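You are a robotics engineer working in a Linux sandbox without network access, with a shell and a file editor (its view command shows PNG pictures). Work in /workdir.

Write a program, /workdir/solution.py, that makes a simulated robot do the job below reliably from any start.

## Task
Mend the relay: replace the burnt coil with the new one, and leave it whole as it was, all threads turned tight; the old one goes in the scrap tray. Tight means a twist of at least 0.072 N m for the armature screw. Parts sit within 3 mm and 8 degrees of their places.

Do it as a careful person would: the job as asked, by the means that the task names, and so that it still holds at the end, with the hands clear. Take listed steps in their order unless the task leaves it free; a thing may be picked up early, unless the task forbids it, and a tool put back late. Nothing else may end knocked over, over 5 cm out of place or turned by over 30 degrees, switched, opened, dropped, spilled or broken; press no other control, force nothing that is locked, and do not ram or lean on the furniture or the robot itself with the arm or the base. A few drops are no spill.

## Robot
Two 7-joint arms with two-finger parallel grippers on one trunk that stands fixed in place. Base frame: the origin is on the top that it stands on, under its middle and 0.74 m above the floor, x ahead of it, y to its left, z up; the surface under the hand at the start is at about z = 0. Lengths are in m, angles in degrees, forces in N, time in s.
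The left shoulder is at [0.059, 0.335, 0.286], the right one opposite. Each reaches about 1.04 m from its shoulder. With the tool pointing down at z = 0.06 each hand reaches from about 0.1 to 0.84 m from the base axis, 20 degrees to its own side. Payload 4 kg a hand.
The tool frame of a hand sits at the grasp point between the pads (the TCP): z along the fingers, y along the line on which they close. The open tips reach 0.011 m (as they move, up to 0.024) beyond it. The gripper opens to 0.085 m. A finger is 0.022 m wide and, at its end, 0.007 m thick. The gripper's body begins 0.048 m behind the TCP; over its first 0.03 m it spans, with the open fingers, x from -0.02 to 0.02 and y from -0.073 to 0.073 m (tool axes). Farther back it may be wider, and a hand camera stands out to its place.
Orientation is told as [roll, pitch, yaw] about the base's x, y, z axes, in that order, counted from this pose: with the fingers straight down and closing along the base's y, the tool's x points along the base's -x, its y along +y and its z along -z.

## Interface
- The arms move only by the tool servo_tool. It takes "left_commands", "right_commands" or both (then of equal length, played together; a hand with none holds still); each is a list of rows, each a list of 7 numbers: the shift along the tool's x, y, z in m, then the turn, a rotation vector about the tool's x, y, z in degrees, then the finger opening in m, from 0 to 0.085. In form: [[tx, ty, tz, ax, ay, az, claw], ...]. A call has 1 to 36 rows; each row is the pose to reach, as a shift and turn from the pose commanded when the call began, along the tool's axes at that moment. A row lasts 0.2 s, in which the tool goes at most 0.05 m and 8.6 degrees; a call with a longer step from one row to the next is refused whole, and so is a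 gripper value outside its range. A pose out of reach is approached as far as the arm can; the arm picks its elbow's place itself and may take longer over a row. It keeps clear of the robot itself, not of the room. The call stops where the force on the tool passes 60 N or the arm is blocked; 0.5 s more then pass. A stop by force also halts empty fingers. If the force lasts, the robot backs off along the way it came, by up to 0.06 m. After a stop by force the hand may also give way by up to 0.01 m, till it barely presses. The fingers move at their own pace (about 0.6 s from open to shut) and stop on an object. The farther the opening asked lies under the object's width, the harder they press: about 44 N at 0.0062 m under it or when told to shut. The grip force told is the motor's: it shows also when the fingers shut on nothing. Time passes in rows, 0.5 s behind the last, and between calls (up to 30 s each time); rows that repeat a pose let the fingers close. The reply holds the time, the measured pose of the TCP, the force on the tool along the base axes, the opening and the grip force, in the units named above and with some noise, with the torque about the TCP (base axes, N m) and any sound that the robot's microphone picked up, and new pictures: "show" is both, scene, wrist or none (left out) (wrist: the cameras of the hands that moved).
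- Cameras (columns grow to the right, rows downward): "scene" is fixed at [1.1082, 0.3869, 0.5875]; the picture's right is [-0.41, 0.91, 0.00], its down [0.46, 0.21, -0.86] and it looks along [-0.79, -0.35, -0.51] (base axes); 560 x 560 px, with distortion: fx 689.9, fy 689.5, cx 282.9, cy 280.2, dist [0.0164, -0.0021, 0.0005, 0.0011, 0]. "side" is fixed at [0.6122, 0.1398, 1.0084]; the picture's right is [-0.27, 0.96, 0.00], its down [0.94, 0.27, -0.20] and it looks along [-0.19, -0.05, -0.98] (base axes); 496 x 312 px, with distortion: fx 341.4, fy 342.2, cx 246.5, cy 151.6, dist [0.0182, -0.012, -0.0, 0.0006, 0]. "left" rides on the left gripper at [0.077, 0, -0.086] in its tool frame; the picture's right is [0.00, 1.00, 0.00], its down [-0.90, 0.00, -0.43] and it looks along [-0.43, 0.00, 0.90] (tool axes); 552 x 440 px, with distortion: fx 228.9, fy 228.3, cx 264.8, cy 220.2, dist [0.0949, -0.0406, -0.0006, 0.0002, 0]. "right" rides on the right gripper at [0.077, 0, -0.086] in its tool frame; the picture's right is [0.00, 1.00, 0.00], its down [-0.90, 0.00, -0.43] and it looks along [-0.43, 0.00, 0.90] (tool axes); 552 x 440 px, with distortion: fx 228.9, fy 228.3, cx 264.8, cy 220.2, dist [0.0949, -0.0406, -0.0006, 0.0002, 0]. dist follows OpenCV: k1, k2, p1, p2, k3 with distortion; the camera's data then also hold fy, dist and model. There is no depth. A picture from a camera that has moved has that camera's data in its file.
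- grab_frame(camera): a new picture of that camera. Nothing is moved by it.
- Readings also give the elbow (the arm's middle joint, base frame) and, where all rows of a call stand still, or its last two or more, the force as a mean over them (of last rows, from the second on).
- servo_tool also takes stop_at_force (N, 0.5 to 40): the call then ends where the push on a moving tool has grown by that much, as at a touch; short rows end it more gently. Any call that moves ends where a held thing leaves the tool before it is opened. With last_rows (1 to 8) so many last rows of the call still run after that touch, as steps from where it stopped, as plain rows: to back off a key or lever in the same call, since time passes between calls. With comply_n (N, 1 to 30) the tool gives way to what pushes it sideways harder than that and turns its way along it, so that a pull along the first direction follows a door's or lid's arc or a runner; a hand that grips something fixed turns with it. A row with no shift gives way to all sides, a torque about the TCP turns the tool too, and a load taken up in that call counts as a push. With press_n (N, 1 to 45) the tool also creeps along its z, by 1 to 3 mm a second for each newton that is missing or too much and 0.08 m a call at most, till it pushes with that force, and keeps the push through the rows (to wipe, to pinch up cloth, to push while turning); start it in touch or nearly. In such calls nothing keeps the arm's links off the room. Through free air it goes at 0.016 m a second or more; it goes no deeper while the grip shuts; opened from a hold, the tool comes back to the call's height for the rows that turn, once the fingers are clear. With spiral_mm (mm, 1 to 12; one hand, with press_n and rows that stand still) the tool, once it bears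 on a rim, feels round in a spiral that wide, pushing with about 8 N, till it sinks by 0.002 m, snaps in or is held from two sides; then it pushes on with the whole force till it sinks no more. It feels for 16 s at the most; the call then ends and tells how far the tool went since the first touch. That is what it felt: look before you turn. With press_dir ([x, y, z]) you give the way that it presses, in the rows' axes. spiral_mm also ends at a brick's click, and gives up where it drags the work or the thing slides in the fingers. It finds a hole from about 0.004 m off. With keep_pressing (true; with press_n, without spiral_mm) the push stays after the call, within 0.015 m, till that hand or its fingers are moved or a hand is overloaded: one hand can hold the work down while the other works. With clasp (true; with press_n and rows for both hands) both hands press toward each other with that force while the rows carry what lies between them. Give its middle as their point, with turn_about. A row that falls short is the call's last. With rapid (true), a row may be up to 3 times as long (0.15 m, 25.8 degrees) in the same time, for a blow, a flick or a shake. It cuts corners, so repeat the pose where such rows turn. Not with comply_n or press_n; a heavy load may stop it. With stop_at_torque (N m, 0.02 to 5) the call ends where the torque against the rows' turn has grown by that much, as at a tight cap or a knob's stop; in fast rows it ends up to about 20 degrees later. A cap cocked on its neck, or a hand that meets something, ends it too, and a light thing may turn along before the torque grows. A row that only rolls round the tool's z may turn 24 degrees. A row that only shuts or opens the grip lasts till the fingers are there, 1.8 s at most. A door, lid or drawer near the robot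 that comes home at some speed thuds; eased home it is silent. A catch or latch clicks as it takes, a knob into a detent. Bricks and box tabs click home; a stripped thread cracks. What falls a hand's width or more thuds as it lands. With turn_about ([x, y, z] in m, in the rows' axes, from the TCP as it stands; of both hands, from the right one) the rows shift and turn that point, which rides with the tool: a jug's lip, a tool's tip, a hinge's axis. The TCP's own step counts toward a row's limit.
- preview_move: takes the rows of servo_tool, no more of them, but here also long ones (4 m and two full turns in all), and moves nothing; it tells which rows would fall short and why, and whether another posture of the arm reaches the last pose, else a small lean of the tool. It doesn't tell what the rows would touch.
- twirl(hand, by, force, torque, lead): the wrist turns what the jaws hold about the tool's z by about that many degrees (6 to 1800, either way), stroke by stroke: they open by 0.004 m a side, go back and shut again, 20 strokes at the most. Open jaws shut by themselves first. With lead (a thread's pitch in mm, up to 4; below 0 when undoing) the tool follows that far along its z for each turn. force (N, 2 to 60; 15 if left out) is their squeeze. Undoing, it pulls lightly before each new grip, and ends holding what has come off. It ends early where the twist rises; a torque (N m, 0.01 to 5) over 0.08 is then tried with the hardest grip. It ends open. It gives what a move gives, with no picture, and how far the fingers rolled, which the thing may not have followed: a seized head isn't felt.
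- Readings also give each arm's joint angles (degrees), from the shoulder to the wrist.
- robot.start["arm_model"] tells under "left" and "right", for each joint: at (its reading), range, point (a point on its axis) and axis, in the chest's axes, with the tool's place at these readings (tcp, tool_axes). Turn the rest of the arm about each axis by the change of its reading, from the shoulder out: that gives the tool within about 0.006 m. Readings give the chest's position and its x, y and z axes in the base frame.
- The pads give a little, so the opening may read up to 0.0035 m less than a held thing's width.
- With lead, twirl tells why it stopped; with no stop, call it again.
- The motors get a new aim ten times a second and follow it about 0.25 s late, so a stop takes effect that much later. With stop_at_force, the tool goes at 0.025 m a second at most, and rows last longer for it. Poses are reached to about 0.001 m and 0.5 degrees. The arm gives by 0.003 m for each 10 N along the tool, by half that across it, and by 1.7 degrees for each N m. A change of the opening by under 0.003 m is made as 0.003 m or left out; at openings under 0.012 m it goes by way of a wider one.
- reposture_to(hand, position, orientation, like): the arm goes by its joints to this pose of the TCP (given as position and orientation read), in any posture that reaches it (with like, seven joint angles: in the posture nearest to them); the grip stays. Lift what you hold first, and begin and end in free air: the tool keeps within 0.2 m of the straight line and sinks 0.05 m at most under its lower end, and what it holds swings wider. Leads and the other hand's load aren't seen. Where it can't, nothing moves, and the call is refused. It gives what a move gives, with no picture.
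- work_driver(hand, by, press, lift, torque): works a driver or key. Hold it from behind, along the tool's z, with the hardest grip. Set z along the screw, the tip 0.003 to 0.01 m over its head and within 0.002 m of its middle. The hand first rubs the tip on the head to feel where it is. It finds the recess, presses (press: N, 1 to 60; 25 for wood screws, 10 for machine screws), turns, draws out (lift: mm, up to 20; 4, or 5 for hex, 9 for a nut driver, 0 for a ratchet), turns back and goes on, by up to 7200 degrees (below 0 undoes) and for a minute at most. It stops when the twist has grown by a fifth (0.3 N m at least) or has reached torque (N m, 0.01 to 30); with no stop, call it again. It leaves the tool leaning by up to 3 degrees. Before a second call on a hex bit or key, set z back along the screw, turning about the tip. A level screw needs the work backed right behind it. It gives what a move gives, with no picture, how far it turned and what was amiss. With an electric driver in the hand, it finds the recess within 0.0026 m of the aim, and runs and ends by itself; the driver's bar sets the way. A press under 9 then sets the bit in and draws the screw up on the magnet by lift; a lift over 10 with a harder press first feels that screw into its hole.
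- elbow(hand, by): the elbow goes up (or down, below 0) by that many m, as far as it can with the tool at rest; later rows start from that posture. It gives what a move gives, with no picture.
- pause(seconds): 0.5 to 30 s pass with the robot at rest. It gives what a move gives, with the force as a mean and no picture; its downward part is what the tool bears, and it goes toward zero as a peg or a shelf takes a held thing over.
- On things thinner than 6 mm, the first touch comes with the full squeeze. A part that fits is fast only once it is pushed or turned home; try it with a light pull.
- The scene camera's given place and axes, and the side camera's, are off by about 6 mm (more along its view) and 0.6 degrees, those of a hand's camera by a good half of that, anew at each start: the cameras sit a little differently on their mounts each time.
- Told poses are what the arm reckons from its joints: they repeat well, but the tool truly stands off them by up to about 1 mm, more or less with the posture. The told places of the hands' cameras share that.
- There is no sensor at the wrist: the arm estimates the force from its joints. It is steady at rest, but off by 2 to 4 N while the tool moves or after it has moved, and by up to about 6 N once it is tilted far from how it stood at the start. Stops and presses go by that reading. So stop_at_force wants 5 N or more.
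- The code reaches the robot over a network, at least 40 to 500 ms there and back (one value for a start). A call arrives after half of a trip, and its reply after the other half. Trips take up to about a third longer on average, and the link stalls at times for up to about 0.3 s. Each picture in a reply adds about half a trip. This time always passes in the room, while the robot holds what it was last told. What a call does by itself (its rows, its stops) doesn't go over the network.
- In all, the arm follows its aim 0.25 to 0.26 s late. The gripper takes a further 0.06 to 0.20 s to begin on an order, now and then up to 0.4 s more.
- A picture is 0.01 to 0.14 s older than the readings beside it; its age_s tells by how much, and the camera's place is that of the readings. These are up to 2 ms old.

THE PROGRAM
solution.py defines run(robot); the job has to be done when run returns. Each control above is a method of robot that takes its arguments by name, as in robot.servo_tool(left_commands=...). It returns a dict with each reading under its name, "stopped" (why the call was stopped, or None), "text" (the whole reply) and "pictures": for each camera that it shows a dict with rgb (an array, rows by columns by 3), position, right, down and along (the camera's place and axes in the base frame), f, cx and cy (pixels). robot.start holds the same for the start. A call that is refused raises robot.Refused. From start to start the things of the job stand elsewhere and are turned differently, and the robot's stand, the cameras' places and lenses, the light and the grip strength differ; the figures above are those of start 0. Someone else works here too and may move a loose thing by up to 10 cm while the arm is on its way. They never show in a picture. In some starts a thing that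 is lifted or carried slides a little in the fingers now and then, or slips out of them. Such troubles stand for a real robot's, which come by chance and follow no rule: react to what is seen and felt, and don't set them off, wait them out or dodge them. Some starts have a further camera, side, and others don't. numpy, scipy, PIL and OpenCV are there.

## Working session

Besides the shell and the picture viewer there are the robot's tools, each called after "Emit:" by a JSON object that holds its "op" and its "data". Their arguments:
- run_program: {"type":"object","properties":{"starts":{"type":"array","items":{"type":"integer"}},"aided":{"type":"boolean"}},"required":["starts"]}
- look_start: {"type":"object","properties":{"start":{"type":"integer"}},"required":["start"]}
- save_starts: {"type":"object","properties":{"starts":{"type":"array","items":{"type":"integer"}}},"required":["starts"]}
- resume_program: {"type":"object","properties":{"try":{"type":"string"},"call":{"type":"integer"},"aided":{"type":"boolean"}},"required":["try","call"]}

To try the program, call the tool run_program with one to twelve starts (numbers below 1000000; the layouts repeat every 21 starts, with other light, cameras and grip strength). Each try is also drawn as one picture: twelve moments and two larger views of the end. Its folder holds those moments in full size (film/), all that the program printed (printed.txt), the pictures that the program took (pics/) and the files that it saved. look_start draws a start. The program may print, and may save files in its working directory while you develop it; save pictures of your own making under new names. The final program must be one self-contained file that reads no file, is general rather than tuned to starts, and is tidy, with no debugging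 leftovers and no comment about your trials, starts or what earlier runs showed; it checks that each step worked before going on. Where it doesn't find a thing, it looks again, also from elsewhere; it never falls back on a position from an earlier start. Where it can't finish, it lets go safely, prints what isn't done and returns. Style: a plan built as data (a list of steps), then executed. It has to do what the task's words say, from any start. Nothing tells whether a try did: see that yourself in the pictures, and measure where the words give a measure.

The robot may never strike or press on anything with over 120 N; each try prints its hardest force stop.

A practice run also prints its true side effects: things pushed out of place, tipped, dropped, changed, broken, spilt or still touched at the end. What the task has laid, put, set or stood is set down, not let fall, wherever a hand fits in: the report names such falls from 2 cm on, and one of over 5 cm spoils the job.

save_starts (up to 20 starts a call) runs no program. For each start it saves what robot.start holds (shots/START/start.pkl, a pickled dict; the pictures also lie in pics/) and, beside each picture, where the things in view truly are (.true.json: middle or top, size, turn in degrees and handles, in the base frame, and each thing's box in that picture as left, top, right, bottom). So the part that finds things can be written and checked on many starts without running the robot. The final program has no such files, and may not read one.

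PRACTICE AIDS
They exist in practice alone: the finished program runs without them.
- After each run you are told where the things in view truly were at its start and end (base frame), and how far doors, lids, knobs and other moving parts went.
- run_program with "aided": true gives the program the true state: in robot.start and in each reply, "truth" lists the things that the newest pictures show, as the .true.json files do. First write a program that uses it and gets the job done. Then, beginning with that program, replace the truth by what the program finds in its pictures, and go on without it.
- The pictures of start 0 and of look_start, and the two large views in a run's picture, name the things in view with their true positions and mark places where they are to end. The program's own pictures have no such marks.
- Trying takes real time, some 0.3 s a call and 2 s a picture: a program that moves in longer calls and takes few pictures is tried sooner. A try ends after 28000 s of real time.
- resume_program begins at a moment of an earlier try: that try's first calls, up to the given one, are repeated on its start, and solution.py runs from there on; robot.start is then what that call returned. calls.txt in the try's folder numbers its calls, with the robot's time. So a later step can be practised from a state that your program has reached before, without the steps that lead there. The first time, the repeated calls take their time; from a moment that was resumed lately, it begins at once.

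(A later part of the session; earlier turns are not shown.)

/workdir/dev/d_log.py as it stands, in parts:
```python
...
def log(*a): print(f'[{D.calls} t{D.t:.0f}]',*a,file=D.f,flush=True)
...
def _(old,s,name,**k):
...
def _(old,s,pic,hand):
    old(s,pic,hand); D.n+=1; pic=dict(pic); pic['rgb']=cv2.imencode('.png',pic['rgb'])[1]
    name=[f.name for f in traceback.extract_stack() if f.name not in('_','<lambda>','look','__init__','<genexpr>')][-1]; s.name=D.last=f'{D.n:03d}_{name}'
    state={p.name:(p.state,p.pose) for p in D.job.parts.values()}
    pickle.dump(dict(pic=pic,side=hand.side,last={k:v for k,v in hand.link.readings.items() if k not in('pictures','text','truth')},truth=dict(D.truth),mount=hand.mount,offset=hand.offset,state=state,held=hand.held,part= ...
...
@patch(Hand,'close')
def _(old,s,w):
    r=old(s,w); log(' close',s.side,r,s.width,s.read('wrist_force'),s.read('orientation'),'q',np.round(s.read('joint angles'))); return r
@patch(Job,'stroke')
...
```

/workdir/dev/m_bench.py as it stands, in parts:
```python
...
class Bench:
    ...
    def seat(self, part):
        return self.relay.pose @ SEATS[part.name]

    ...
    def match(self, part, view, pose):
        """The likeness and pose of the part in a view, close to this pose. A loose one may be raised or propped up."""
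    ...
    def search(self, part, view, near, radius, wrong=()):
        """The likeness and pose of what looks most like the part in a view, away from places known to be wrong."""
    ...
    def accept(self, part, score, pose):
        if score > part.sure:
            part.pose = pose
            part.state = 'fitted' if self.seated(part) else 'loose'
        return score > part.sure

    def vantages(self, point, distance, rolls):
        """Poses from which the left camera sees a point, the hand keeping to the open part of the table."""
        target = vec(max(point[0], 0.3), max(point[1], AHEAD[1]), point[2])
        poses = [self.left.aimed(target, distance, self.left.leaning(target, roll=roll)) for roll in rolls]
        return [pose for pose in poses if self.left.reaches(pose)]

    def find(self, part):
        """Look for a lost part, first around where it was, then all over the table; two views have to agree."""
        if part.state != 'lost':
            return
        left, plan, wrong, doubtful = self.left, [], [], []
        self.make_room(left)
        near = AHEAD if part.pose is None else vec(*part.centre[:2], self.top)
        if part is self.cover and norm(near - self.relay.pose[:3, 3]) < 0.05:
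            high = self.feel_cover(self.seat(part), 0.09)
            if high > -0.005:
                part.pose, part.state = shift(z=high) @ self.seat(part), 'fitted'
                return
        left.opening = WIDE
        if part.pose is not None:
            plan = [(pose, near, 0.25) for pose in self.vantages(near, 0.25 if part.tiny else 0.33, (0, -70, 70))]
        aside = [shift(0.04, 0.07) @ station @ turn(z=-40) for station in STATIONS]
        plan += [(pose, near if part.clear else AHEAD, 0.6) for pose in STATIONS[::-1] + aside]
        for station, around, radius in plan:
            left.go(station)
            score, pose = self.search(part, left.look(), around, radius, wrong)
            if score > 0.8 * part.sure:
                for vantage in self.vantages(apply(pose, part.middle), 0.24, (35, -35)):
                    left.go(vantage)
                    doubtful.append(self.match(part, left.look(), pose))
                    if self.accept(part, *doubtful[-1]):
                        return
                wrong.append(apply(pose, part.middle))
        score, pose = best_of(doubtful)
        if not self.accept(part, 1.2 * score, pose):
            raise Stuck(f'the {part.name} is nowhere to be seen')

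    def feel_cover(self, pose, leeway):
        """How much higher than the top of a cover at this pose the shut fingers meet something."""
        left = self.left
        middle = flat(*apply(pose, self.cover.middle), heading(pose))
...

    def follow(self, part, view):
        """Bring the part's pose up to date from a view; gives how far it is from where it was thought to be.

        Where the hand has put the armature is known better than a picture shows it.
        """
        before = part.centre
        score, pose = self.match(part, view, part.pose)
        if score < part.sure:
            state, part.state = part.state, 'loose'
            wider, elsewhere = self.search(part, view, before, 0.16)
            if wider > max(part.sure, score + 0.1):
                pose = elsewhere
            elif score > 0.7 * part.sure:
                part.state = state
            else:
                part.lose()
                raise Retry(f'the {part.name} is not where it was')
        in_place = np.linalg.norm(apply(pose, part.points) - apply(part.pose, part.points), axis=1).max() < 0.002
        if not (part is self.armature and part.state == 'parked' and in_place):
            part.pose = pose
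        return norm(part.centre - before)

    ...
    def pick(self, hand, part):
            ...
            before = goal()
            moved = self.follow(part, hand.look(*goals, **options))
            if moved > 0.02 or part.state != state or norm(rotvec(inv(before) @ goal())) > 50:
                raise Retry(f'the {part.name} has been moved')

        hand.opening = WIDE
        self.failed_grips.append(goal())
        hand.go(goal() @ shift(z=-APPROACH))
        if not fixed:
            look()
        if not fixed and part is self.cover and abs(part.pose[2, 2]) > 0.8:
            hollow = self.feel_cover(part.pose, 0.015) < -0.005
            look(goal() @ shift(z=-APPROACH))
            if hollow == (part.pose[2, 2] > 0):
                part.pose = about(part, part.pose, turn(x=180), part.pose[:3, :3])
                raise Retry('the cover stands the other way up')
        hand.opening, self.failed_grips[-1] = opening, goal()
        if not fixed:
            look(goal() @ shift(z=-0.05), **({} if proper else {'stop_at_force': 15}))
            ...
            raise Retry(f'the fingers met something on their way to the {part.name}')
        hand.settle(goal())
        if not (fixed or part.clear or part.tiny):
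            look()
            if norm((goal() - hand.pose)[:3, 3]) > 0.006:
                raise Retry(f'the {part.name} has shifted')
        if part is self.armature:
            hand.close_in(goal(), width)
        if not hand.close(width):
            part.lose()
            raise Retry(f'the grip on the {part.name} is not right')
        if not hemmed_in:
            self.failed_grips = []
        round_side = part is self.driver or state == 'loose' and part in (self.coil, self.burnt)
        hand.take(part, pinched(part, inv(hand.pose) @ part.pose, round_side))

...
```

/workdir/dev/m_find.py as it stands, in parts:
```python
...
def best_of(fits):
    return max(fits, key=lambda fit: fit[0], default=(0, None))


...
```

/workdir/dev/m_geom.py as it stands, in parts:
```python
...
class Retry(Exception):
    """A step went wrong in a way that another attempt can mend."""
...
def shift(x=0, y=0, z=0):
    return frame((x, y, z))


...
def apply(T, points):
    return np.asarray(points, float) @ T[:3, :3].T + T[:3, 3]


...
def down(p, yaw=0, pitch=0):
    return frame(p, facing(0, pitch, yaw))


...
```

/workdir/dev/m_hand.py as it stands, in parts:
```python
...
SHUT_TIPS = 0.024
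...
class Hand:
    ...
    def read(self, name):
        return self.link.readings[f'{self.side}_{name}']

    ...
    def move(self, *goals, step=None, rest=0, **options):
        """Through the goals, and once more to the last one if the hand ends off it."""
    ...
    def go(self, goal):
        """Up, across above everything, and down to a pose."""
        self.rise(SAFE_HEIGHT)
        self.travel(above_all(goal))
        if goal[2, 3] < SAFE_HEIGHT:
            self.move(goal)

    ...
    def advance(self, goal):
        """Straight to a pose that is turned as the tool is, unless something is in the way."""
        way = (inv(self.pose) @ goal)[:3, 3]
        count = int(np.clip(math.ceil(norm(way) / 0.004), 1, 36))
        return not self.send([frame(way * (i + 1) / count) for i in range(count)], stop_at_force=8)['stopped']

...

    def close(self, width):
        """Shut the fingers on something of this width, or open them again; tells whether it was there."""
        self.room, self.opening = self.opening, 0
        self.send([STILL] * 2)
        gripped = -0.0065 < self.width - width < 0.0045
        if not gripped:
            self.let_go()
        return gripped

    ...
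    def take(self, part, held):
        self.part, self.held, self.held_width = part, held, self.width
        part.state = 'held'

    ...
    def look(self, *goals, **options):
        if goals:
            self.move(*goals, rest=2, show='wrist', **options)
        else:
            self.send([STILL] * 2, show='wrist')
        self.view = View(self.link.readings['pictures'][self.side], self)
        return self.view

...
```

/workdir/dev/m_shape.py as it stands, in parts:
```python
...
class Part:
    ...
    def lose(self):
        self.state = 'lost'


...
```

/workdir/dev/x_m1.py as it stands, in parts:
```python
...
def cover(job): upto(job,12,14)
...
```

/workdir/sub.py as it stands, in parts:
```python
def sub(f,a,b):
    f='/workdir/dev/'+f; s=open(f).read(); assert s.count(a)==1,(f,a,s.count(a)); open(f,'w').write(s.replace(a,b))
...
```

```bash
cd /workdir && grep -m2 "lower None" runs/079_start4/log.txt | cut -c1-100; grep -n "held_width\|\.take(" dev/m_*.py dev/d_*.py dev/smoke.py | cut -c1-160; cat > /tmp/e4.py <<'EOF'
from sub import *
sub('m_hand.py','''    def close(self, width):''','''    def close(self, width, spare=0.0045):''')
sub('m_hand.py','''        gripped = -0.0065 < self.width - width < 0.0045
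''','''        gripped, self.held_width = -0.0065 < self.width - width < spare, min(self.width, width + 0.004)
''')
sub('m_hand.py','''        self.part, self.held, self.held_width = part, held, self.width
''','''        self.part, self.held = part, held
''')
sub('d_log.py','''def _(old,s,w):
    r=old(s,w); log(' close\'''','''def _(old,s,*w):
    r=old(s,*w); log(' close\'''')
sub('d_log.py',"r,s.width,s.read('wrist_force'),s.read('orientation')","r,s.held_width,s.read('wrist_force'),s.read('orientation')")
sub('m_bench.py','''        if not hand.close(width):''','''        if not hand.close(width, 0.012 if fixed and part is self.cover else 0.0045):''')
sub('m_bench.py','''            if not fixed:
                part.lose()
            raise Retry(f'the fingers met''','''            if not fixed or part is self.cover:
                part.lose()
            raise Retry(f'the fingers met''')
sub('m_bench.py','''            high = self.feel_cover(self.seat(part), 0.09)
            if high > -0.005:
''','''            high = self.feel_cover(self.seat(part), 0.09)
            if high > 0.015 and self.failed_grips:
                self.brush_cover_off()
                high = self.feel_cover(self.seat(part), 0.09)
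            if high > -0.005:
''')
sub('m_bench.py','''                for vantage in self.vantages(apply(pose, part.middle), 0.24, (35, -35)):
                    left.go(vantage)
                    doubtful.append(self.match(part, left.look(), pose))
                    if self.accept(part, *doubtful[-1]):
                        return
                wrong.append(apply(pose, part.middle))
''','''                wrong.append(apply(pose, part.middle))
                for vantage in self.vantages(wrong[-1], 0.24, (35, -35, 70)):
                    left.go(vantage)
                    doubtful.append(self.match(part, left.look(), pose))
                    if self.accept(part, *doubtful[-1]):
                        return
                    score, pose = best_of([(score, pose), self.search(part, left.view, wrong[-1], 0.04)])
''')
sub('m_bench.py','''    def follow(self, part, view):''','''    def brush_cover_off(self):
        """Push gently at a cover that hangs askew on top of the relay, passing just over the armature."""
        left, level = self.left, self.seat(self.cover) @ down((0, 0, self.cover.high[2] + SHUT_TIPS + 0.004), 180)
        left.opening = 0
        left.move(shift(0, -0.06, 0.086) @ level, rest=3)
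        left.advance(shift(y=-0.06) @ level)
        left.advance(shift(y=0.13) @ left.pose)

    def follow(self, part, view):''')
EOF
./py /tmp/e4.py; cat dev/m_find.py | sed -n 1,110p
```

```text
[30 t131]  lower None 8.4 [531.5 120.5] q [ 24.  38.  -0.  87.   0.  55. -25.] None
dev/m_bench.py:388:        hand.take(part, pinched(part, inv(hand.pose) @ part.pose, round_side))
dev/m_hand.py:37:        self.part = self.held = self.held_width = self.view = None
dev/m_hand.py:64:            narrower = self.width < max(self.held_width - 0.006, self.held_width / 2)
dev/m_hand.py:226:        self.part, self.held, self.held_width = part, held, self.width
dev/m_job.py:377:        taker.take(self.driver, held)


# ---------------------------------------------------------------- finding things

def best_of(fits):
    return max(fits, key=lambda fit: fit[0], default=(0, None))


def about(part, pose, change, axes=np.eye(3)):
    """The pose after a change that is given in these axes, about the part's middle."""
    pivot = frame(apply(pose, part.middle), axes)
    return pivot @ change @ inv(pivot) @ pose


def lean_of(pose):
    """The rotation vector that brings the pose's most upright axis to plumb."""
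    axis = pose[:3, abs(pose[2, :3]).argmax()]
    return np.degrees(np.cross(axis * np.sign(axis[2]), (0, 0, 1)))


def pixel_size(view, point):
    return max(apply(inv(view.pose), point)[2], 0.05) / view.focal[0]


def ranked(part, view, poses, span, others=(), axes=np.eye(3)[:2]):
    """Each pose, shifted by up to span to where it looks most like the part, with that likeness; best first."""
    found = []
    for pose in poses:
        shifts = grid(span, 2.5 * pixel_size(view, apply(pose, part.middle)), axes)
        scores = view.likeness(part, pose, shifts, others)
        found.append((scores.max(), frame(shifts[scores.argmax()]) @ pose))
    return sorted(found, key=lambda item: -item[0])


def refine(part, view, pose, freedom, others=(), axes=np.eye(3)):
    """The pose fitted to the edges, free by so much along and about the axes, and its likeness."""
    def place(x):
        return about(part, pose, nudge(x), axes)

    sighting = view, part.solids, place, [(part.unseen, pose), *others]
    pose = place(fit_edges([sighting], freedom, faint=max(part.faint, 0.3)))
    return view.likeness(part, pose, others=others)[0], pose


def turn_step(part, view, point):
    return min(15.0, math.degrees(5 * pixel_size(view, point) / norm(part.high - part.low) * 2))


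def guesses(part, rest, view, top, near, radius):
    """Poses in this rest, turned every way, that put the part's mark on a patch of its colour.

    The clear cover is tried all over the bare table, and the armature's blank underside on all that is grey.
    """
    blank = isinstance(part.solids[-1], Underside) and rest[2, 2] < -0.9
    mark = apply(rest, part.middle if part.clear or blank else part.mark)
    if part.clear or blank:
        tint, step, around = ('steel', 0.018, 0) if blank else ('green', 0.06, 0.03)
        points = vec(*near[:2], top + mark[2] * (1 + blank)) + grid(min(radius, 0.36), step)
        points = points[view.sees(points)]
        points = points[view.tints[tint][view.cells(points, grid(around, 0.03))].mean(0) > 0.4]
        points[:, 2] = top + mark[2]
    else:
        found = [(view.on_level([pixel], top + mark[2])[0], area) for pixel, area in view.blobs(part.colour)]
        points = [p for p, area in found if 0.3 < math.sqrt(area) * pixel_size(view, p) / part.patch < 1.7]
    period = part.period if abs(rest[2, 2]) > 0.99 or part.clear else 360
    return [flat(*point, yaw) @ frame(-mark) @ rest for point in points if norm(point[:2] - near[:2]) < radius
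            for yaw in np.arange(0, period, turn_step(part, view, point))]


def calibrate(hand, relay, views):
    """Find how the hand's camera sits on its mount from views of the relay; gives the relay's pose too."""
    pose, rows = relay.pose.copy(), []
    seen = np.concatenate([ranked(relay, view, [pose], 0.024)[0][1][:2, 3] for view in views])
    for R in (view.pose[:3, :3] for view in views):
        rows.append(np.c_[np.eye(2), np.outer(R[:2, 2], R[2, :2] / R[2, 2]) - R[:2, :2]])
    pose[0, 3], pose[1, 3], right, lower = np.linalg.lstsq(np.vstack(rows), seen, rcond=None)[0]
    hand.mount = hand.mount @ shift(right, lower)

    def through(view, x):
        return view.pose @ inv(nudge(x[6:])) @ inv(view.pose)

    for reaches, pads in (((7, 6, 5, 4, 3), []), ((4, 3, 2, 2), []), ((3, 3, 2, 1.5, 1.5), views[::2])):
        sightings = [(v, relay.solids, lambda x, v=v: through(v, x) @ pose @ nudge(x), [(relay.unseen, pose)])
                     for v in views]
        sightings += [(v, PADS, lambda x, v=v: through(v, x) @ v.tool, None) for v in pads]
        x = fit_edges(sightings, [0.005, 0.005, 0.0015, 0, 0, 2] + [0.004] * 3 + [0.5] * 3, reaches)
        pose, hand.mount = pose @ nudge(x), hand.mount @ nudge(x[6:])
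    return min(view.likeness(relay, pose)[0] for view in views), pose


def in_fingers(part, view, held):
    """The part's pose in the tool's frame, changed only if it has clearly slid or pivoted between the pads."""
    axes = view.tool[:3, :3]
    step = turn_step(part, view, view.tool[:3, 3])
    poses = [view.tool @ turn(y=a) @ held for a in np.arange(-round(35 / step), round(35 / step) + 1) * step]
    starts = [view.tool @ held] + [pose for _, pose in ranked(part, view, poses, 0.014, axes=axes.T[::2])[:3]]
    fits = [refine(part, view, pose, (0.003, 0.0005, 0.003, 0.5, 4, 0.5), axes=axes) for pose in starts]
    score, pose = best_of(fits)
    if score > max(view.likeness(part, starts[0])[0] + 0.13, part.sure):
        return inv(view.tool) @ pose
    return held


def pinched(part, held, round_side):
    """The part's pose in the tool's frame once the pads have centred and squared it."""
    normal = held[1, :3] * ((1, 1, 0) if round_side else abs(held[1, :3]) == abs(held[1, :3]).max())
    R = rot(*np.degrees(np.cross(held[:3, :3] @ normal / norm(normal), (0, 1, 0)))) @ held[:3, :3]
    return frame(apply(held, part.middle) * (1, 0, 1) - R @ part.middle, R)
```

```bash
cd /workdir; wc -l dev/m_*.py; cat dev/m_bench.py
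```

```text
   501 dev/m_bench.py
   223 dev/m_find.py
   148 dev/m_geom.py
   250 dev/m_hand.py
   659 dev/m_job.py
    57 dev/m_parts.py
   176 dev/m_shape.py
   223 dev/m_view.py
  2237 total


# ---------------------------------------------------------------- finding, taking and putting

LEVEL = (0.004, 0.004, 0, 0, 0, 5)
FREE = (0.004, 0.004, 0.004, 5, 5, 5)
LEANS = [turn(14 * math.cos(a), 14 * math.sin(a)) for a in np.arange(8) * np.pi / 4]
AHEAD = vec(0.48, 0.1, 0)
STATIONS = [down((0.6, 0.17, 0.28), 10, -15), down((0.32, 0.17, 0.32)), down((0.36, 0.17, 0.33), 180)]
RIGHT_REST = down((0.42, -0.29, 0.42), 180)
DRIVER_GRIP = down((-0.019, 0, 0.026), 180)
# By the head, with the shank standing out beside the pads; or end to end, to get it away from an edge.
SCREW_GRIPS = [down((x, y, SHUT_TIPS + 0.001), yaw)
               for x, y, yaw in ((0.0175, 0, 180), (0.0065, 0.007, 90), (0.0065, -0.007, 90))]
HANDLE_WIDTH = 0.029
APPROACH = 0.14

# The TCP's height over an upright part's foot, the opening to come with and the width to expect.
GRIPS = {'cover': (0.05, WIDE, 0.055), 'armature': (0.0255, 0.045, 0.022),
         'burnt coil': (0.04, 0.055, 0.034), 'new coil': (0.026, 0.06, 0.036)}


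class Bench:
    """What is known of the things on the table, and how the hands handle them."""

    def __init__(self, robot):
        self.link = Link(robot)
        self.left, self.right = Hand(self.link, 'left'), Hand(self.link, 'right')
        self.parts = make_parts()
        (self.relay, self.cover, self.armature, self.screw,
         self.burnt, self.coil, self.driver, self.tray) = self.parts.values()
        self.overviews, self.failed_grips = [], []

    @property
    def top(self):
        return 0 if self.relay.pose is None else self.relay.pose[2, 3]

    def seat(self, part):
        return self.relay.pose @ SEATS[part.name]

    def seated(self, part):
        """Whether the part's pose is that of its place in the relay."""
        if part.name not in SEATS:
            return False
        miss = inv(self.seat(part)) @ part.pose
        return norm(miss[:3, 3]) < 0.004 and miss[2, 2] > 0.99 and abs(wrap(heading(miss), part.period)) < 8

    def besides(self, part):
        return [p for p in self.parts.values() if p is not part and p.state != 'lost']

    def in_front(self, part, pose):
        """The shapes that may hide the part, leaving out the one that it is in."""
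        def contains(other):
            point = apply(inv(other.pose) @ pose, part.middle)
            return (point > other.low).all() and (point < other.high).all()

        return [([*p.solids, *p.unseen], p.pose) for p in self.besides(part) if not contains(p)]

    def in_work_area(self, point):
        """Whether a point is over the table and not at the leaflet, which shows pictures of the parts."""
        aside = point[1] - self.relay.pose[1, 3]
        return aside < 0.3 and (aside > -0.19 or point[0] < 0.38)

    def relief(self, part, margin):
        return Relief(self.besides(part), self.top, margin)

    # ------------------------------------------------------------ seeing

    def may_lean(self, part):
        return part.state in ('loose', 'lost') and part in (self.armature, self.burnt, self.coil, self.driver)

    def fit(self, part, view, pose):
        """The likeness and pose of the part's edges in a view; it leans no other way unless it clearly does."""
        others = self.in_front(part, pose)
        level = refine(part, view, pose, LEVEL, others)
        if not self.may_lean(part):
            return level
        tilted = refine(part, view, level[1], FREE, others)
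        return tilted if tilted[0] > level[0] + 0.03 else level

    def match(self, part, view, pose):
        """The likeness and pose of the part in a view, close to this pose. A loose one may be raised or propped up."""
        others, centre = self.in_front(part, pose), apply(pose, part.middle)
        kinds, starts = [[pose]], [pose]
        if self.may_lean(part) and part.twin is not None:
            plumb, ray = about(part, pose, turn(*lean_of(pose))), centre - view.pose[:3, 3]
            plumb, twin = sorted((plumb, plumb @ part.twin), key=lambda level: level[2, 2] < -0.5)

            def raised(level, height):
                foot = apply(level, part.points)[:, 2].min() - self.top
                return frame(ray * (height - foot) / ray[2]) @ level

            kinds += [[raised(plumb, 0)], [raised(plumb, 0.008)]]
            kinds += [[about(part, raised(plumb, 0.004), lean) for lean in LEANS[i::2]] for i in (0, 1)]
            kinds += [[raised(twin, height)] for height in (0, 0.008)]
        step = turn_step(part, view, centre)
        for kind in kinds:
            square = part.period == 90 and abs(kind[0][2, 2]) > 0.99 and part.state != 'fitted'
            yaws = np.arange(-45, 45, step) if square else step * np.arange(-2, 3)
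            turned = [about(part, start, turn(z=yaw)) for start in kind for yaw in yaws]
            starts.append(ranked(part, view, turned, 0.012, others)[0][1])
        fits = [self.fit(part, view, start) for start in starts]
        return max(fits, key=lambda fit: fit[0] - 0.004 * min(norm(lean_of(fit[1])), 14) + 0.04 * fit[1][2, 2])

    def search(self, part, view, near, radius, wrong=()):
        """The likeness and pose of what looks most like the part in a view, away from places known to be wrong."""
        others = [p for p in self.besides(part) if part.tiny or p.state != 'parked']
        reliefs = [Relief([p for p in others if p is not but], self.top, 0.004) for but in (None, self.relay)]
        seats = [self.seat(part)] if part.colour and part.name in SEATS else []
        core, found = (part.points + part.middle) / 2, []

        def has_room(pose):
            in_relay = any(norm((pose - seat)[:3, 3]) < 0.022 for seat in seats)
            return reliefs[in_relay].sunk(apply(pose, core)) < 0.01

        for rest in part.rests:
            poses, tried, fits = guesses(part, rest, view, self.top, near, radius), [*wrong] * 3, []
            if part is not self.relay and part is not self.tray:
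                poses = [pose for pose in poses if self.in_work_area(apply(pose, part.middle))]
            if rest is STILL:
                poses += [seat for seat in seats if view.sees(apply(seat, [part.middle]))]
            for _, pose in ranked(part, view, poses, 0.03 if part.clear else 0.015):
                centre = apply(pose, part.middle)
                if has_room(pose) and sum(norm(centre - other) < 0.03 for other in tried) < 3:
                    tried.append(centre)
                    fits.append(self.fit(part, view, pose))
                if len(fits) == 6:
                    break
            score, pose = best_of(fits)
            if score > 0.5 * part.sure:
                closer = self.match(part, view, pose)
                score, pose = closer if has_room(closer[1]) else (score, pose)
            found.append((score * (1 if rest is part.rests[0] or part.clear or part.tiny else 0.85), pose))
        return best_of(found)

    def accept(self, part, score, pose):
        if score > part.sure:
            part.pose = pose
            part.state = 'fitted' if self.seated(part) else 'loose'
        return score > part.sure

    def vantages(self, point, distance, rolls):
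        """Poses from which the left camera sees a point, the hand keeping to the open part of the table."""
        target = vec(max(point[0], 0.3), max(point[1], AHEAD[1]), point[2])
        poses = [self.left.aimed(target, distance, self.left.leaning(target, roll=roll)) for roll in rolls]
        return [pose for pose in poses if self.left.reaches(pose)]

    def find(self, part):
        """Look for a lost part, first around where it was, then all over the table; two views have to agree."""
        if part.state != 'lost':
            return
        left, plan, wrong, doubtful = self.left, [], [], []
        self.make_room(left)
        near = AHEAD if part.pose is None else vec(*part.centre[:2], self.top)
        if part is self.cover and norm(near - self.relay.pose[:3, 3]) < 0.05:
            high = self.feel_cover(self.seat(part), 0.09)
            if high > 0.015 and self.failed_grips:
                self.brush_cover_off()
                high = self.feel_cover(self.seat(part), 0.09)
            if high > -0.005:
                part.pose, part.state = shift(z=high) @ self.seat(part), 'fitted'
                return
        left.opening = WIDE
        if part.pose is not None:
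            plan = [(pose, near, 0.25) for pose in self.vantages(near, 0.25 if part.tiny else 0.33, (0, -70, 70))]
        aside = [shift(0.04, 0.07) @ station @ turn(z=-40) for station in STATIONS]
        plan += [(pose, near if part.clear else AHEAD, 0.6) for pose in STATIONS[::-1] + aside]
        for station, around, radius in plan:
            left.go(station)
            score, pose = self.search(part, left.look(), around, radius, wrong)
            if score > 0.8 * part.sure:
                wrong.append(apply(pose, part.middle))
                for vantage in self.vantages(wrong[-1], 0.24, (35, -35, 70)):
                    left.go(vantage)
                    doubtful.append(self.match(part, left.look(), pose))
                    if self.accept(part, *doubtful[-1]):
                        return
                    score, pose = best_of([(score, pose), self.search(part, left.view, wrong[-1], 0.04)])
        score, pose = best_of(doubtful)
        if not self.accept(part, 1.2 * score, pose):
            raise Stuck(f'the {part.name} is nowhere to be seen')

    def feel_cover(self, pose, leeway):
        """How much higher than the top of a cover at this pose the shut fingers meet something."""
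        left = self.left
        middle = flat(*apply(pose, self.cover.middle), heading(pose))
        touches = [middle @ down((-0.02, 0, self.cover.middle[2] + SHUT_TIPS), yaw) for yaw in (180, 0)]
        touch = touches[self.best(left, touches, 0, self.cover)]
        left.opening = 0
        left.go(shift(z=leeway + 0.02) @ touch)
        left.move(shift(z=leeway) @ touch, rest=3)
        high = left.touch_down(touch[2, 3])
        left.slide(leeway - high, 0.01)
        left.opening = WIDE
        return high

    def brush_cover_off(self):
        """Push gently at a cover that hangs askew on top of the relay, passing just over the armature."""
        left, level = self.left, self.seat(self.cover) @ down((0, 0, self.cover.high[2] + SHUT_TIPS + 0.004), 180)
        left.opening = 0
        left.move(shift(0, -0.06, 0.086) @ level, rest=3)
        left.advance(shift(y=-0.06) @ level)
        left.advance(shift(y=0.13) @ left.pose)

    def follow(self, part, view):
        """Bring the part's pose up to date from a view; gives how far it is from where it was thought to be.

        Where the hand has put the armature is known better than a picture shows it.
        """
        before = part.centre
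        score, pose = self.match(part, view, part.pose)
        if score < part.sure:
            state, part.state = part.state, 'loose'
            wider, elsewhere = self.search(part, view, before, 0.16)
            if wider > max(part.sure, score + 0.1):
                pose = elsewhere
            elif score > 0.7 * part.sure:
                part.state = state
            else:
                part.lose()
                raise Retry(f'the {part.name} is not where it was')
        in_place = np.linalg.norm(apply(pose, part.points) - apply(part.pose, part.points), axis=1).max() < 0.002
        if not (part is self.armature and part.state == 'parked' and in_place):
            part.pose = pose
        return norm(part.centre - before)

    def measure(self, hand):
        """Look at the relay from all round, to learn its pose as this arm reckons it and how the camera sits."""
        self.make_room(hand)
        hand.opening = WIDE
        target, views = apply(self.relay.pose, (0, 0, 0.04)), []
        for roll, lean, distance in ((150, 10, 0.27), (60, 5, 0.2), (-30, 15, 0.2), (-120, 5, 0.2), (-120, 20, 0.28)):
            goal = hand.aimed(target, distance, hand.leaning(target, lean, roll))
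            if not views:
                hand.go(goal)
            views.append(hand.look(goal))
        mount = hand.mount
        score, pose = calibrate(hand, self.relay, views)
        if score < self.relay.sure:
            hand.mount = mount
            raise Retry(f'the {hand.side} camera does not show the relay clearly')
        if hand is self.left:
            self.relay.pose = pose
            for part in self.parts.values():
                if part.state == 'fitted':
                    part.pose = self.seat(part)
        else:
            hand.offset = hand.offset + (pose - self.relay.pose)[:3, 3]
        return views

    # ------------------------------------------------------------ handling

    def make_room(self, hand):
        """Take the other hand out of this one's way."""
        if hand is self.left:
            other, goal = self.right, RIGHT_REST
        else:
            other, goal = self.left, down((0.48, self.relay.pose[1, 3] + 0.33, 0.3), 180)
        if norm((other.pose - goal)[:3, 3]) > 0.02:
            other.rise(0.2)
            if other is self.right:
                if other.pose[0, 3] > 0.3 or other.read('joint angles')[5] < 0:
                    other.rise(0.34)
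                    other.unbend()
                else:
                    other.travel(down((0.34, -0.12, 0.38), 180))
            other.travel(goal)

    def troubles(self, hand, goals, width, part, approach):
        """For each tool pose: whether it is out of reach, how much it is hindered, and whether the arm is cramped."""
        relief, points = self.relief(part, 0.006), hand_points(width)

        def trouble(goal):
            way = goal, above_all(goal @ shift(z=-approach))
            tries = sum(norm((goal - grip)[:3, 3]) < 0.012 and norm(rotvec(inv(grip) @ goal)) < 15
                        for grip in self.failed_grips)
            sunk = max(math.ceil(relief.sunk(apply(goal, points)) / 0.004), 0)
            return not all(map(hand.reaches, way)), sunk + 3 * tries, hand.cramped(goal)

        return [trouble(goal) for goal in goals]

    def best(self, hand, goals, width, part, approach=0):
        """Which of these tool poses, given in order of preference, the arm takes with the least trouble."""
        troubles = self.troubles(hand, goals, width, part, approach)
        return troubles.index(min(troubles))

    def bother(self, hand, part, grips):
        """Whether the best grip of this kind is out of reach, and how much it is hindered."""
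        goals, opening, _ = grips(hand, part)
        return min(self.troubles(hand, goals, opening, part, APPROACH))[:2]

    def fallen(self, part):
        return part not in (self.driver, self.screw) and part.pose[2, 2] < 0.8

    def grips(self, hand, part):
        """Ways to take the part as it lies: tool poses, the opening to come with and the width to expect."""
        pose = part.pose
        if part is self.driver:
            grip = pose @ inv(part.rests[0]) @ DRIVER_GRIP
            return [grip @ shift(-back) @ turn(z=roll) @ turn(y=lean) for lean in (0, 25, -25)
                    for back in (0, 0.03, 0.055) for roll in (0, 180)], 0.05, HANDLE_WIDTH
        if part is self.screw and pose[2, 2] < -0.9:
            point = (*part.centre[:2], self.top + SHUT_TIPS + 0.001)
            return [down(point, yaw) @ shift(0.006) for yaw in (180, 90, 270)], 0.02, 0.0075
        if part is self.screw:
            return [pose @ inv(part.rests[0]) @ grip for grip in SCREW_GRIPS], 0.02, 0.0105
        if self.fallen(part):
            return self.righting_grips(part)
        if part.state == 'loose' and part in (self.coil, self.burnt):
            point = apply(pose, (0, 0, 0.033))
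            return [frame(point, rot(0, 0, swing) @ hand.leaning(point)) @ shift(z=-0.006)
                    for swing in (0, 25, -25, 55, -55, 90, -90, 180)], 0.06, 0.034
        height, opening, width = GRIPS[part.name]
        yaws = (0, 180) if part is self.armature else (180, 0)
        return [pose @ down((0, 0, height), yaw) for yaw in yaws], opening, width

    def righting_grips(self, part):
        """Grips on a fallen part, the hand leaning toward the side that is to be up after a quarter turn."""
        x, y, z = part.pose[:3, :3].T
        if part is self.cover:
            size = part.high - part.low
            ups, width = ([z, -z], size[1]) if abs(x[2]) > 0.7 else ([x, -x], size[1 if z[2] < -0.7 else 2])
            corners = [np.round(part.pose[:3, :3].T @ (up + (0, 0, 1))) for up in ups]
            points = [apply(part.pose, part.middle + corner * (size / 2 - 0.014)) for corner in corners]
        else:
            ups, width = [z] if z[2] > -0.6 else [y, -y], 0.07 if part is self.armature else 0.034
            points = [part.centre if part is self.armature else apply(part.pose, (0, 0, 0.032))] * 2
        goals = [down(point, math.degrees(math.atan2(-up[1], -up[0])), -30) for point, up in zip(points, ups)]
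        return self.off_the_floor(part, goals, width)

    def plumb_grips(self, hand, part):
        """Grips across the narrow side of a fallen part, to take it as it lies to where there is more room."""
        size = part.high - part.low
        across = np.where(abs(part.pose[2, :3]) < 0.7, size, 1).argmin()
        point = (*part.centre[:2], apply(part.pose, part.points)[:, 2].max() - 0.014)
        yaw = math.degrees(math.atan2(part.pose[1, across], part.pose[0, across]))
        return self.off_the_floor(part, [down(point, yaw + roll) for roll in (90, -90)], size[across])

    def off_the_floor(self, part, goals, width):
        """These grips, drawn back till the fingers clear what the part lies on."""
        floor = max(self.top, apply(part.pose, part.points)[:, 2].min()) + 0.002
        depth = max(floor - apply(goals[0], hand_points(width))[:, 2].min(), 0)
        return [goal @ shift(z=depth / goal[2, 2]) for goal in goals], min(width + 0.028, WIDE), width

    def pick(self, hand, part):
        """Close the hand on the part, following it with the camera on the way in."""
        self.find(part)
        self.make_room(hand)
        if part.period <= 180 and part.pose[0, 0] < 0 and part.pose[2, 2] > 0.8:
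            part.pose = part.pose @ turn(z=180)
        hemmed_in = (self.fallen(part)
                     and self.bother(hand, part, self.plumb_grips) < self.bother(hand, part, self.grips))
        grips = self.plumb_grips if hemmed_in else self.grips
        goals, opening, width = grips(hand, part)
        state, fixed = part.state, part.state == 'fitted' and part is not self.armature
        proper = state == 'fitted' or state == 'parked' and part is self.driver
        choice = 0 if proper else self.best(hand, goals, opening, part, APPROACH)

        def goal():
            return grips(hand, part)[0][choice]

        def look(*goals, **options):
            before = goal()
            moved = self.follow(part, hand.look(*goals, **options))
            if moved > 0.02 or part.state != state or norm(rotvec(inv(before) @ goal())) > 50:
                raise Retry(f'the {part.name} has been moved')

        hand.opening = WIDE
        self.failed_grips.append(goal())
        hand.go(goal() @ shift(z=-APPROACH))
        if not fixed:
            look()
        if not fixed and part is self.cover and abs(part.pose[2, 2]) > 0.8:
            hollow = self.feel_cover(part.pose, 0.015) < -0.005
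            look(goal() @ shift(z=-APPROACH))
            if hollow == (part.pose[2, 2] > 0):
                part.pose = about(part, part.pose, turn(x=180), part.pose[:3, :3])
                raise Retry('the cover stands the other way up')
        hand.opening, self.failed_grips[-1] = opening, goal()
        if not fixed:
            look(goal() @ shift(z=-0.05), **({} if proper else {'stop_at_force': 15}))
        hand.move(goal() @ shift(z=-0.05), rest=1)
        if not hand.advance(goal() @ shift(z=-0.001)):
            if not fixed or part is self.cover:
                part.lose()
            raise Retry(f'the fingers met something on their way to the {part.name}')
        hand.settle(goal())
        if not (fixed or part.clear or part.tiny):
            look()
            if norm((goal() - hand.pose)[:3, 3]) > 0.006:
                raise Retry(f'the {part.name} has shifted')
        if part is self.armature:
            hand.close_in(goal(), width)
        if not hand.close(width, 0.012 if fixed and part is self.cover else 0.0045):
            part.lose()
            raise Retry(f'the grip on the {part.name} is not right')
        if not hemmed_in:
            self.failed_grips = []
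        round_side = part is self.driver or state == 'loose' and part in (self.coil, self.burnt)
        hand.take(part, pinched(part, inv(hand.pose) @ part.pose, round_side))

    def review_hold(self, hand):
        if hand.part not in (self.cover, self.screw):
            hand.held = in_fingers(hand.part, hand.look(), hand.held)

    def carry(self, hand, *goals):
        """Take what the hand holds to above the last goal, as low as the other things allow."""
        relief = self.relief(hand.part, 0.016)
        points = np.vstack([apply(hand.held, hand.part.points), hand_points(hand.width)])
        poses = [hand.pose] + hand.path(goals, 0.02, 7)
        heights = []
        for pose in poses:
            body = apply(pose, points)
            heights.append(pose[2, 3] + max(relief.sunk(body) + 0.016, self.top + 0.026 - body[:, 2].min()))
        heights[0], heights[-1] = max(heights[0], poses[0][2, 3]), max(heights[-1], poses[-1][2, 3] + 0.02)
        hill = np.minimum(np.maximum.accumulate(heights), np.maximum.accumulate(heights[::-1])[::-1])
        hand.move(*(at_height(pose, hill[max(i - 1, 0):i + 2].max()) for i, pose in enumerate(poses)), rest=1)

    def hover(self, hand, place):
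        """Carry the held part over a place; gives the hand's pose that puts it there."""
        self.carry(hand, place @ inv(hand.held))
        held = hand.held
        self.review_hold(hand)
        if hand.held is not held:
            self.carry(hand, place @ inv(hand.held))
        return place @ inv(hand.held)

    def bring(self, hand, place):
        """Carry the held part over a place and lower it till it touches; gives how much too high it stands."""
        return hand.lower(self.hover(hand, place))

    def release(self, hand, state, pose):
        """Let go, back off and give a view of the part."""
        part = hand.part
        hand.let_go()
        part.state, part.pose = state, pose
        hand.back_off(0.05)
        hand.opening = WIDE
        return hand.look(hand.pose @ shift(z=-0.04))

    def spot(self, hand, origin, tried):
        """A pose for the held part, laid as at origin, on bare table beside the relay and away from those tried."""
        part, (x, y) = hand.part, self.relay.pose[:2, 3]
        wish = {self.coil: (0.48, y + 0.19), self.cover: (0.62, y + 0.2), self.armature: (x + 0.02, y + 0.1),
                self.driver: (0.36, y + 0.13)}.get(part, (x - 0.06, y + 0.11))
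        wish = vec(*wish, self.top)
        reliefs = [(self.relief(part, margin), weight) for margin, weight in ((0.007, 3), (0.02, 0.3), (0.035, 0.1))]
        reach = norm((part.high - part.low)[:2] if part is self.cover else part.high - part.low) / 2 + 0.005
        disc = np.array([p for p in grid(reach, 0.006) if norm(p) < reach])
        gripper = np.vstack([hand_points(min(hand.width + 0.026, WIDE)), hand_points(WIDE) - (0, 0, 0.09)])

        def cost(spot):
            points = spot + disc
            seen = [view.clutter(points) for view in self.overviews if view.sees(points).all()]
            crowded = sum(weight for relief, weight in reliefs if relief.sunk(points) > 0.003)
            return (norm(spot - wish) + 3 * min(seen, default=0.05) + crowded
                    + sum(norm(spot - apply(place, part.middle)) < 0.06 for place in tried))

        options = []
        for spot in wish + grid(0.24, 0.02):
            if 0.085 < spot[1] - y < 0.225 and 0.35 < spot[0] < 0.72:
                crowded = cost(spot)
                for yaw in (0, 90, 180, 270):
                    place = flat(*spot, yaw + 45 * (part is self.coil)) @ origin
                    goal = place @ inv(hand.held)
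                    blocked = reliefs[0][0].sunk(apply(goal, gripper)) > 0.002 or hand.cramped(goal)
                    options.append((crowded + 2 * blocked + norm(rotvec(goal @ inv(hand.pose))) / 1000, place))

        def can_be_righted(place):
            part.pose = place
            return not self.fallen(part) or not any(self.bother(hand, part, self.grips))

        for choosy in (True, False):
            for price, place in sorted(options, key=lambda option: option[0]):
                if choosy and price > 1:
                    break
                if all(hand.reaches(place @ inv(hand.held) @ shift(z=-back)) for back in (0, 0.1)):
                    if not choosy or can_be_righted(place):
                        return place
        raise Stuck(f'there is no place to put the {part.name}')

    def set_down(self, hand):
        """Put the held part on a bare spot, as nearly upright as the grip allows."""
        part, tried, high = hand.part, [], 0
        self.review_hold(hand)

        def trouble(rest):
            lean, _, plumb = (rest @ inv(hand.held))[2, :3]
            return plumb > -0.35 or lean < -0.7, rest is not part.rests[0], plumb < -0.7

        rest = min((part.rests[0], turn(y=90), turn(y=-90), turn(x=90), turn(x=-90), turn(x=180)), key=trouble)
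        tool = rest @ inv(hand.held)
        lowest = min(apply(rest, part.points)[:, 2].min(), apply(tool, hand_points(hand.width))[:, 2].min() + 0.001)
        origin = frame(-vec(*apply(rest, part.middle)[:2], lowest)) @ rest
        for _ in range(3):
            tried.append(self.spot(hand, origin, tried))
            before, high = high, self.bring(hand, tried[-1])
            if high < 0.004 or abs(high - before) < 0.002:
                break
        place = shift(z=self.top - apply(part.pose, part.points)[:, 2].min()) @ part.pose
        self.follow(part, self.release(hand, 'loose' if part is self.driver else 'parked', place))
```

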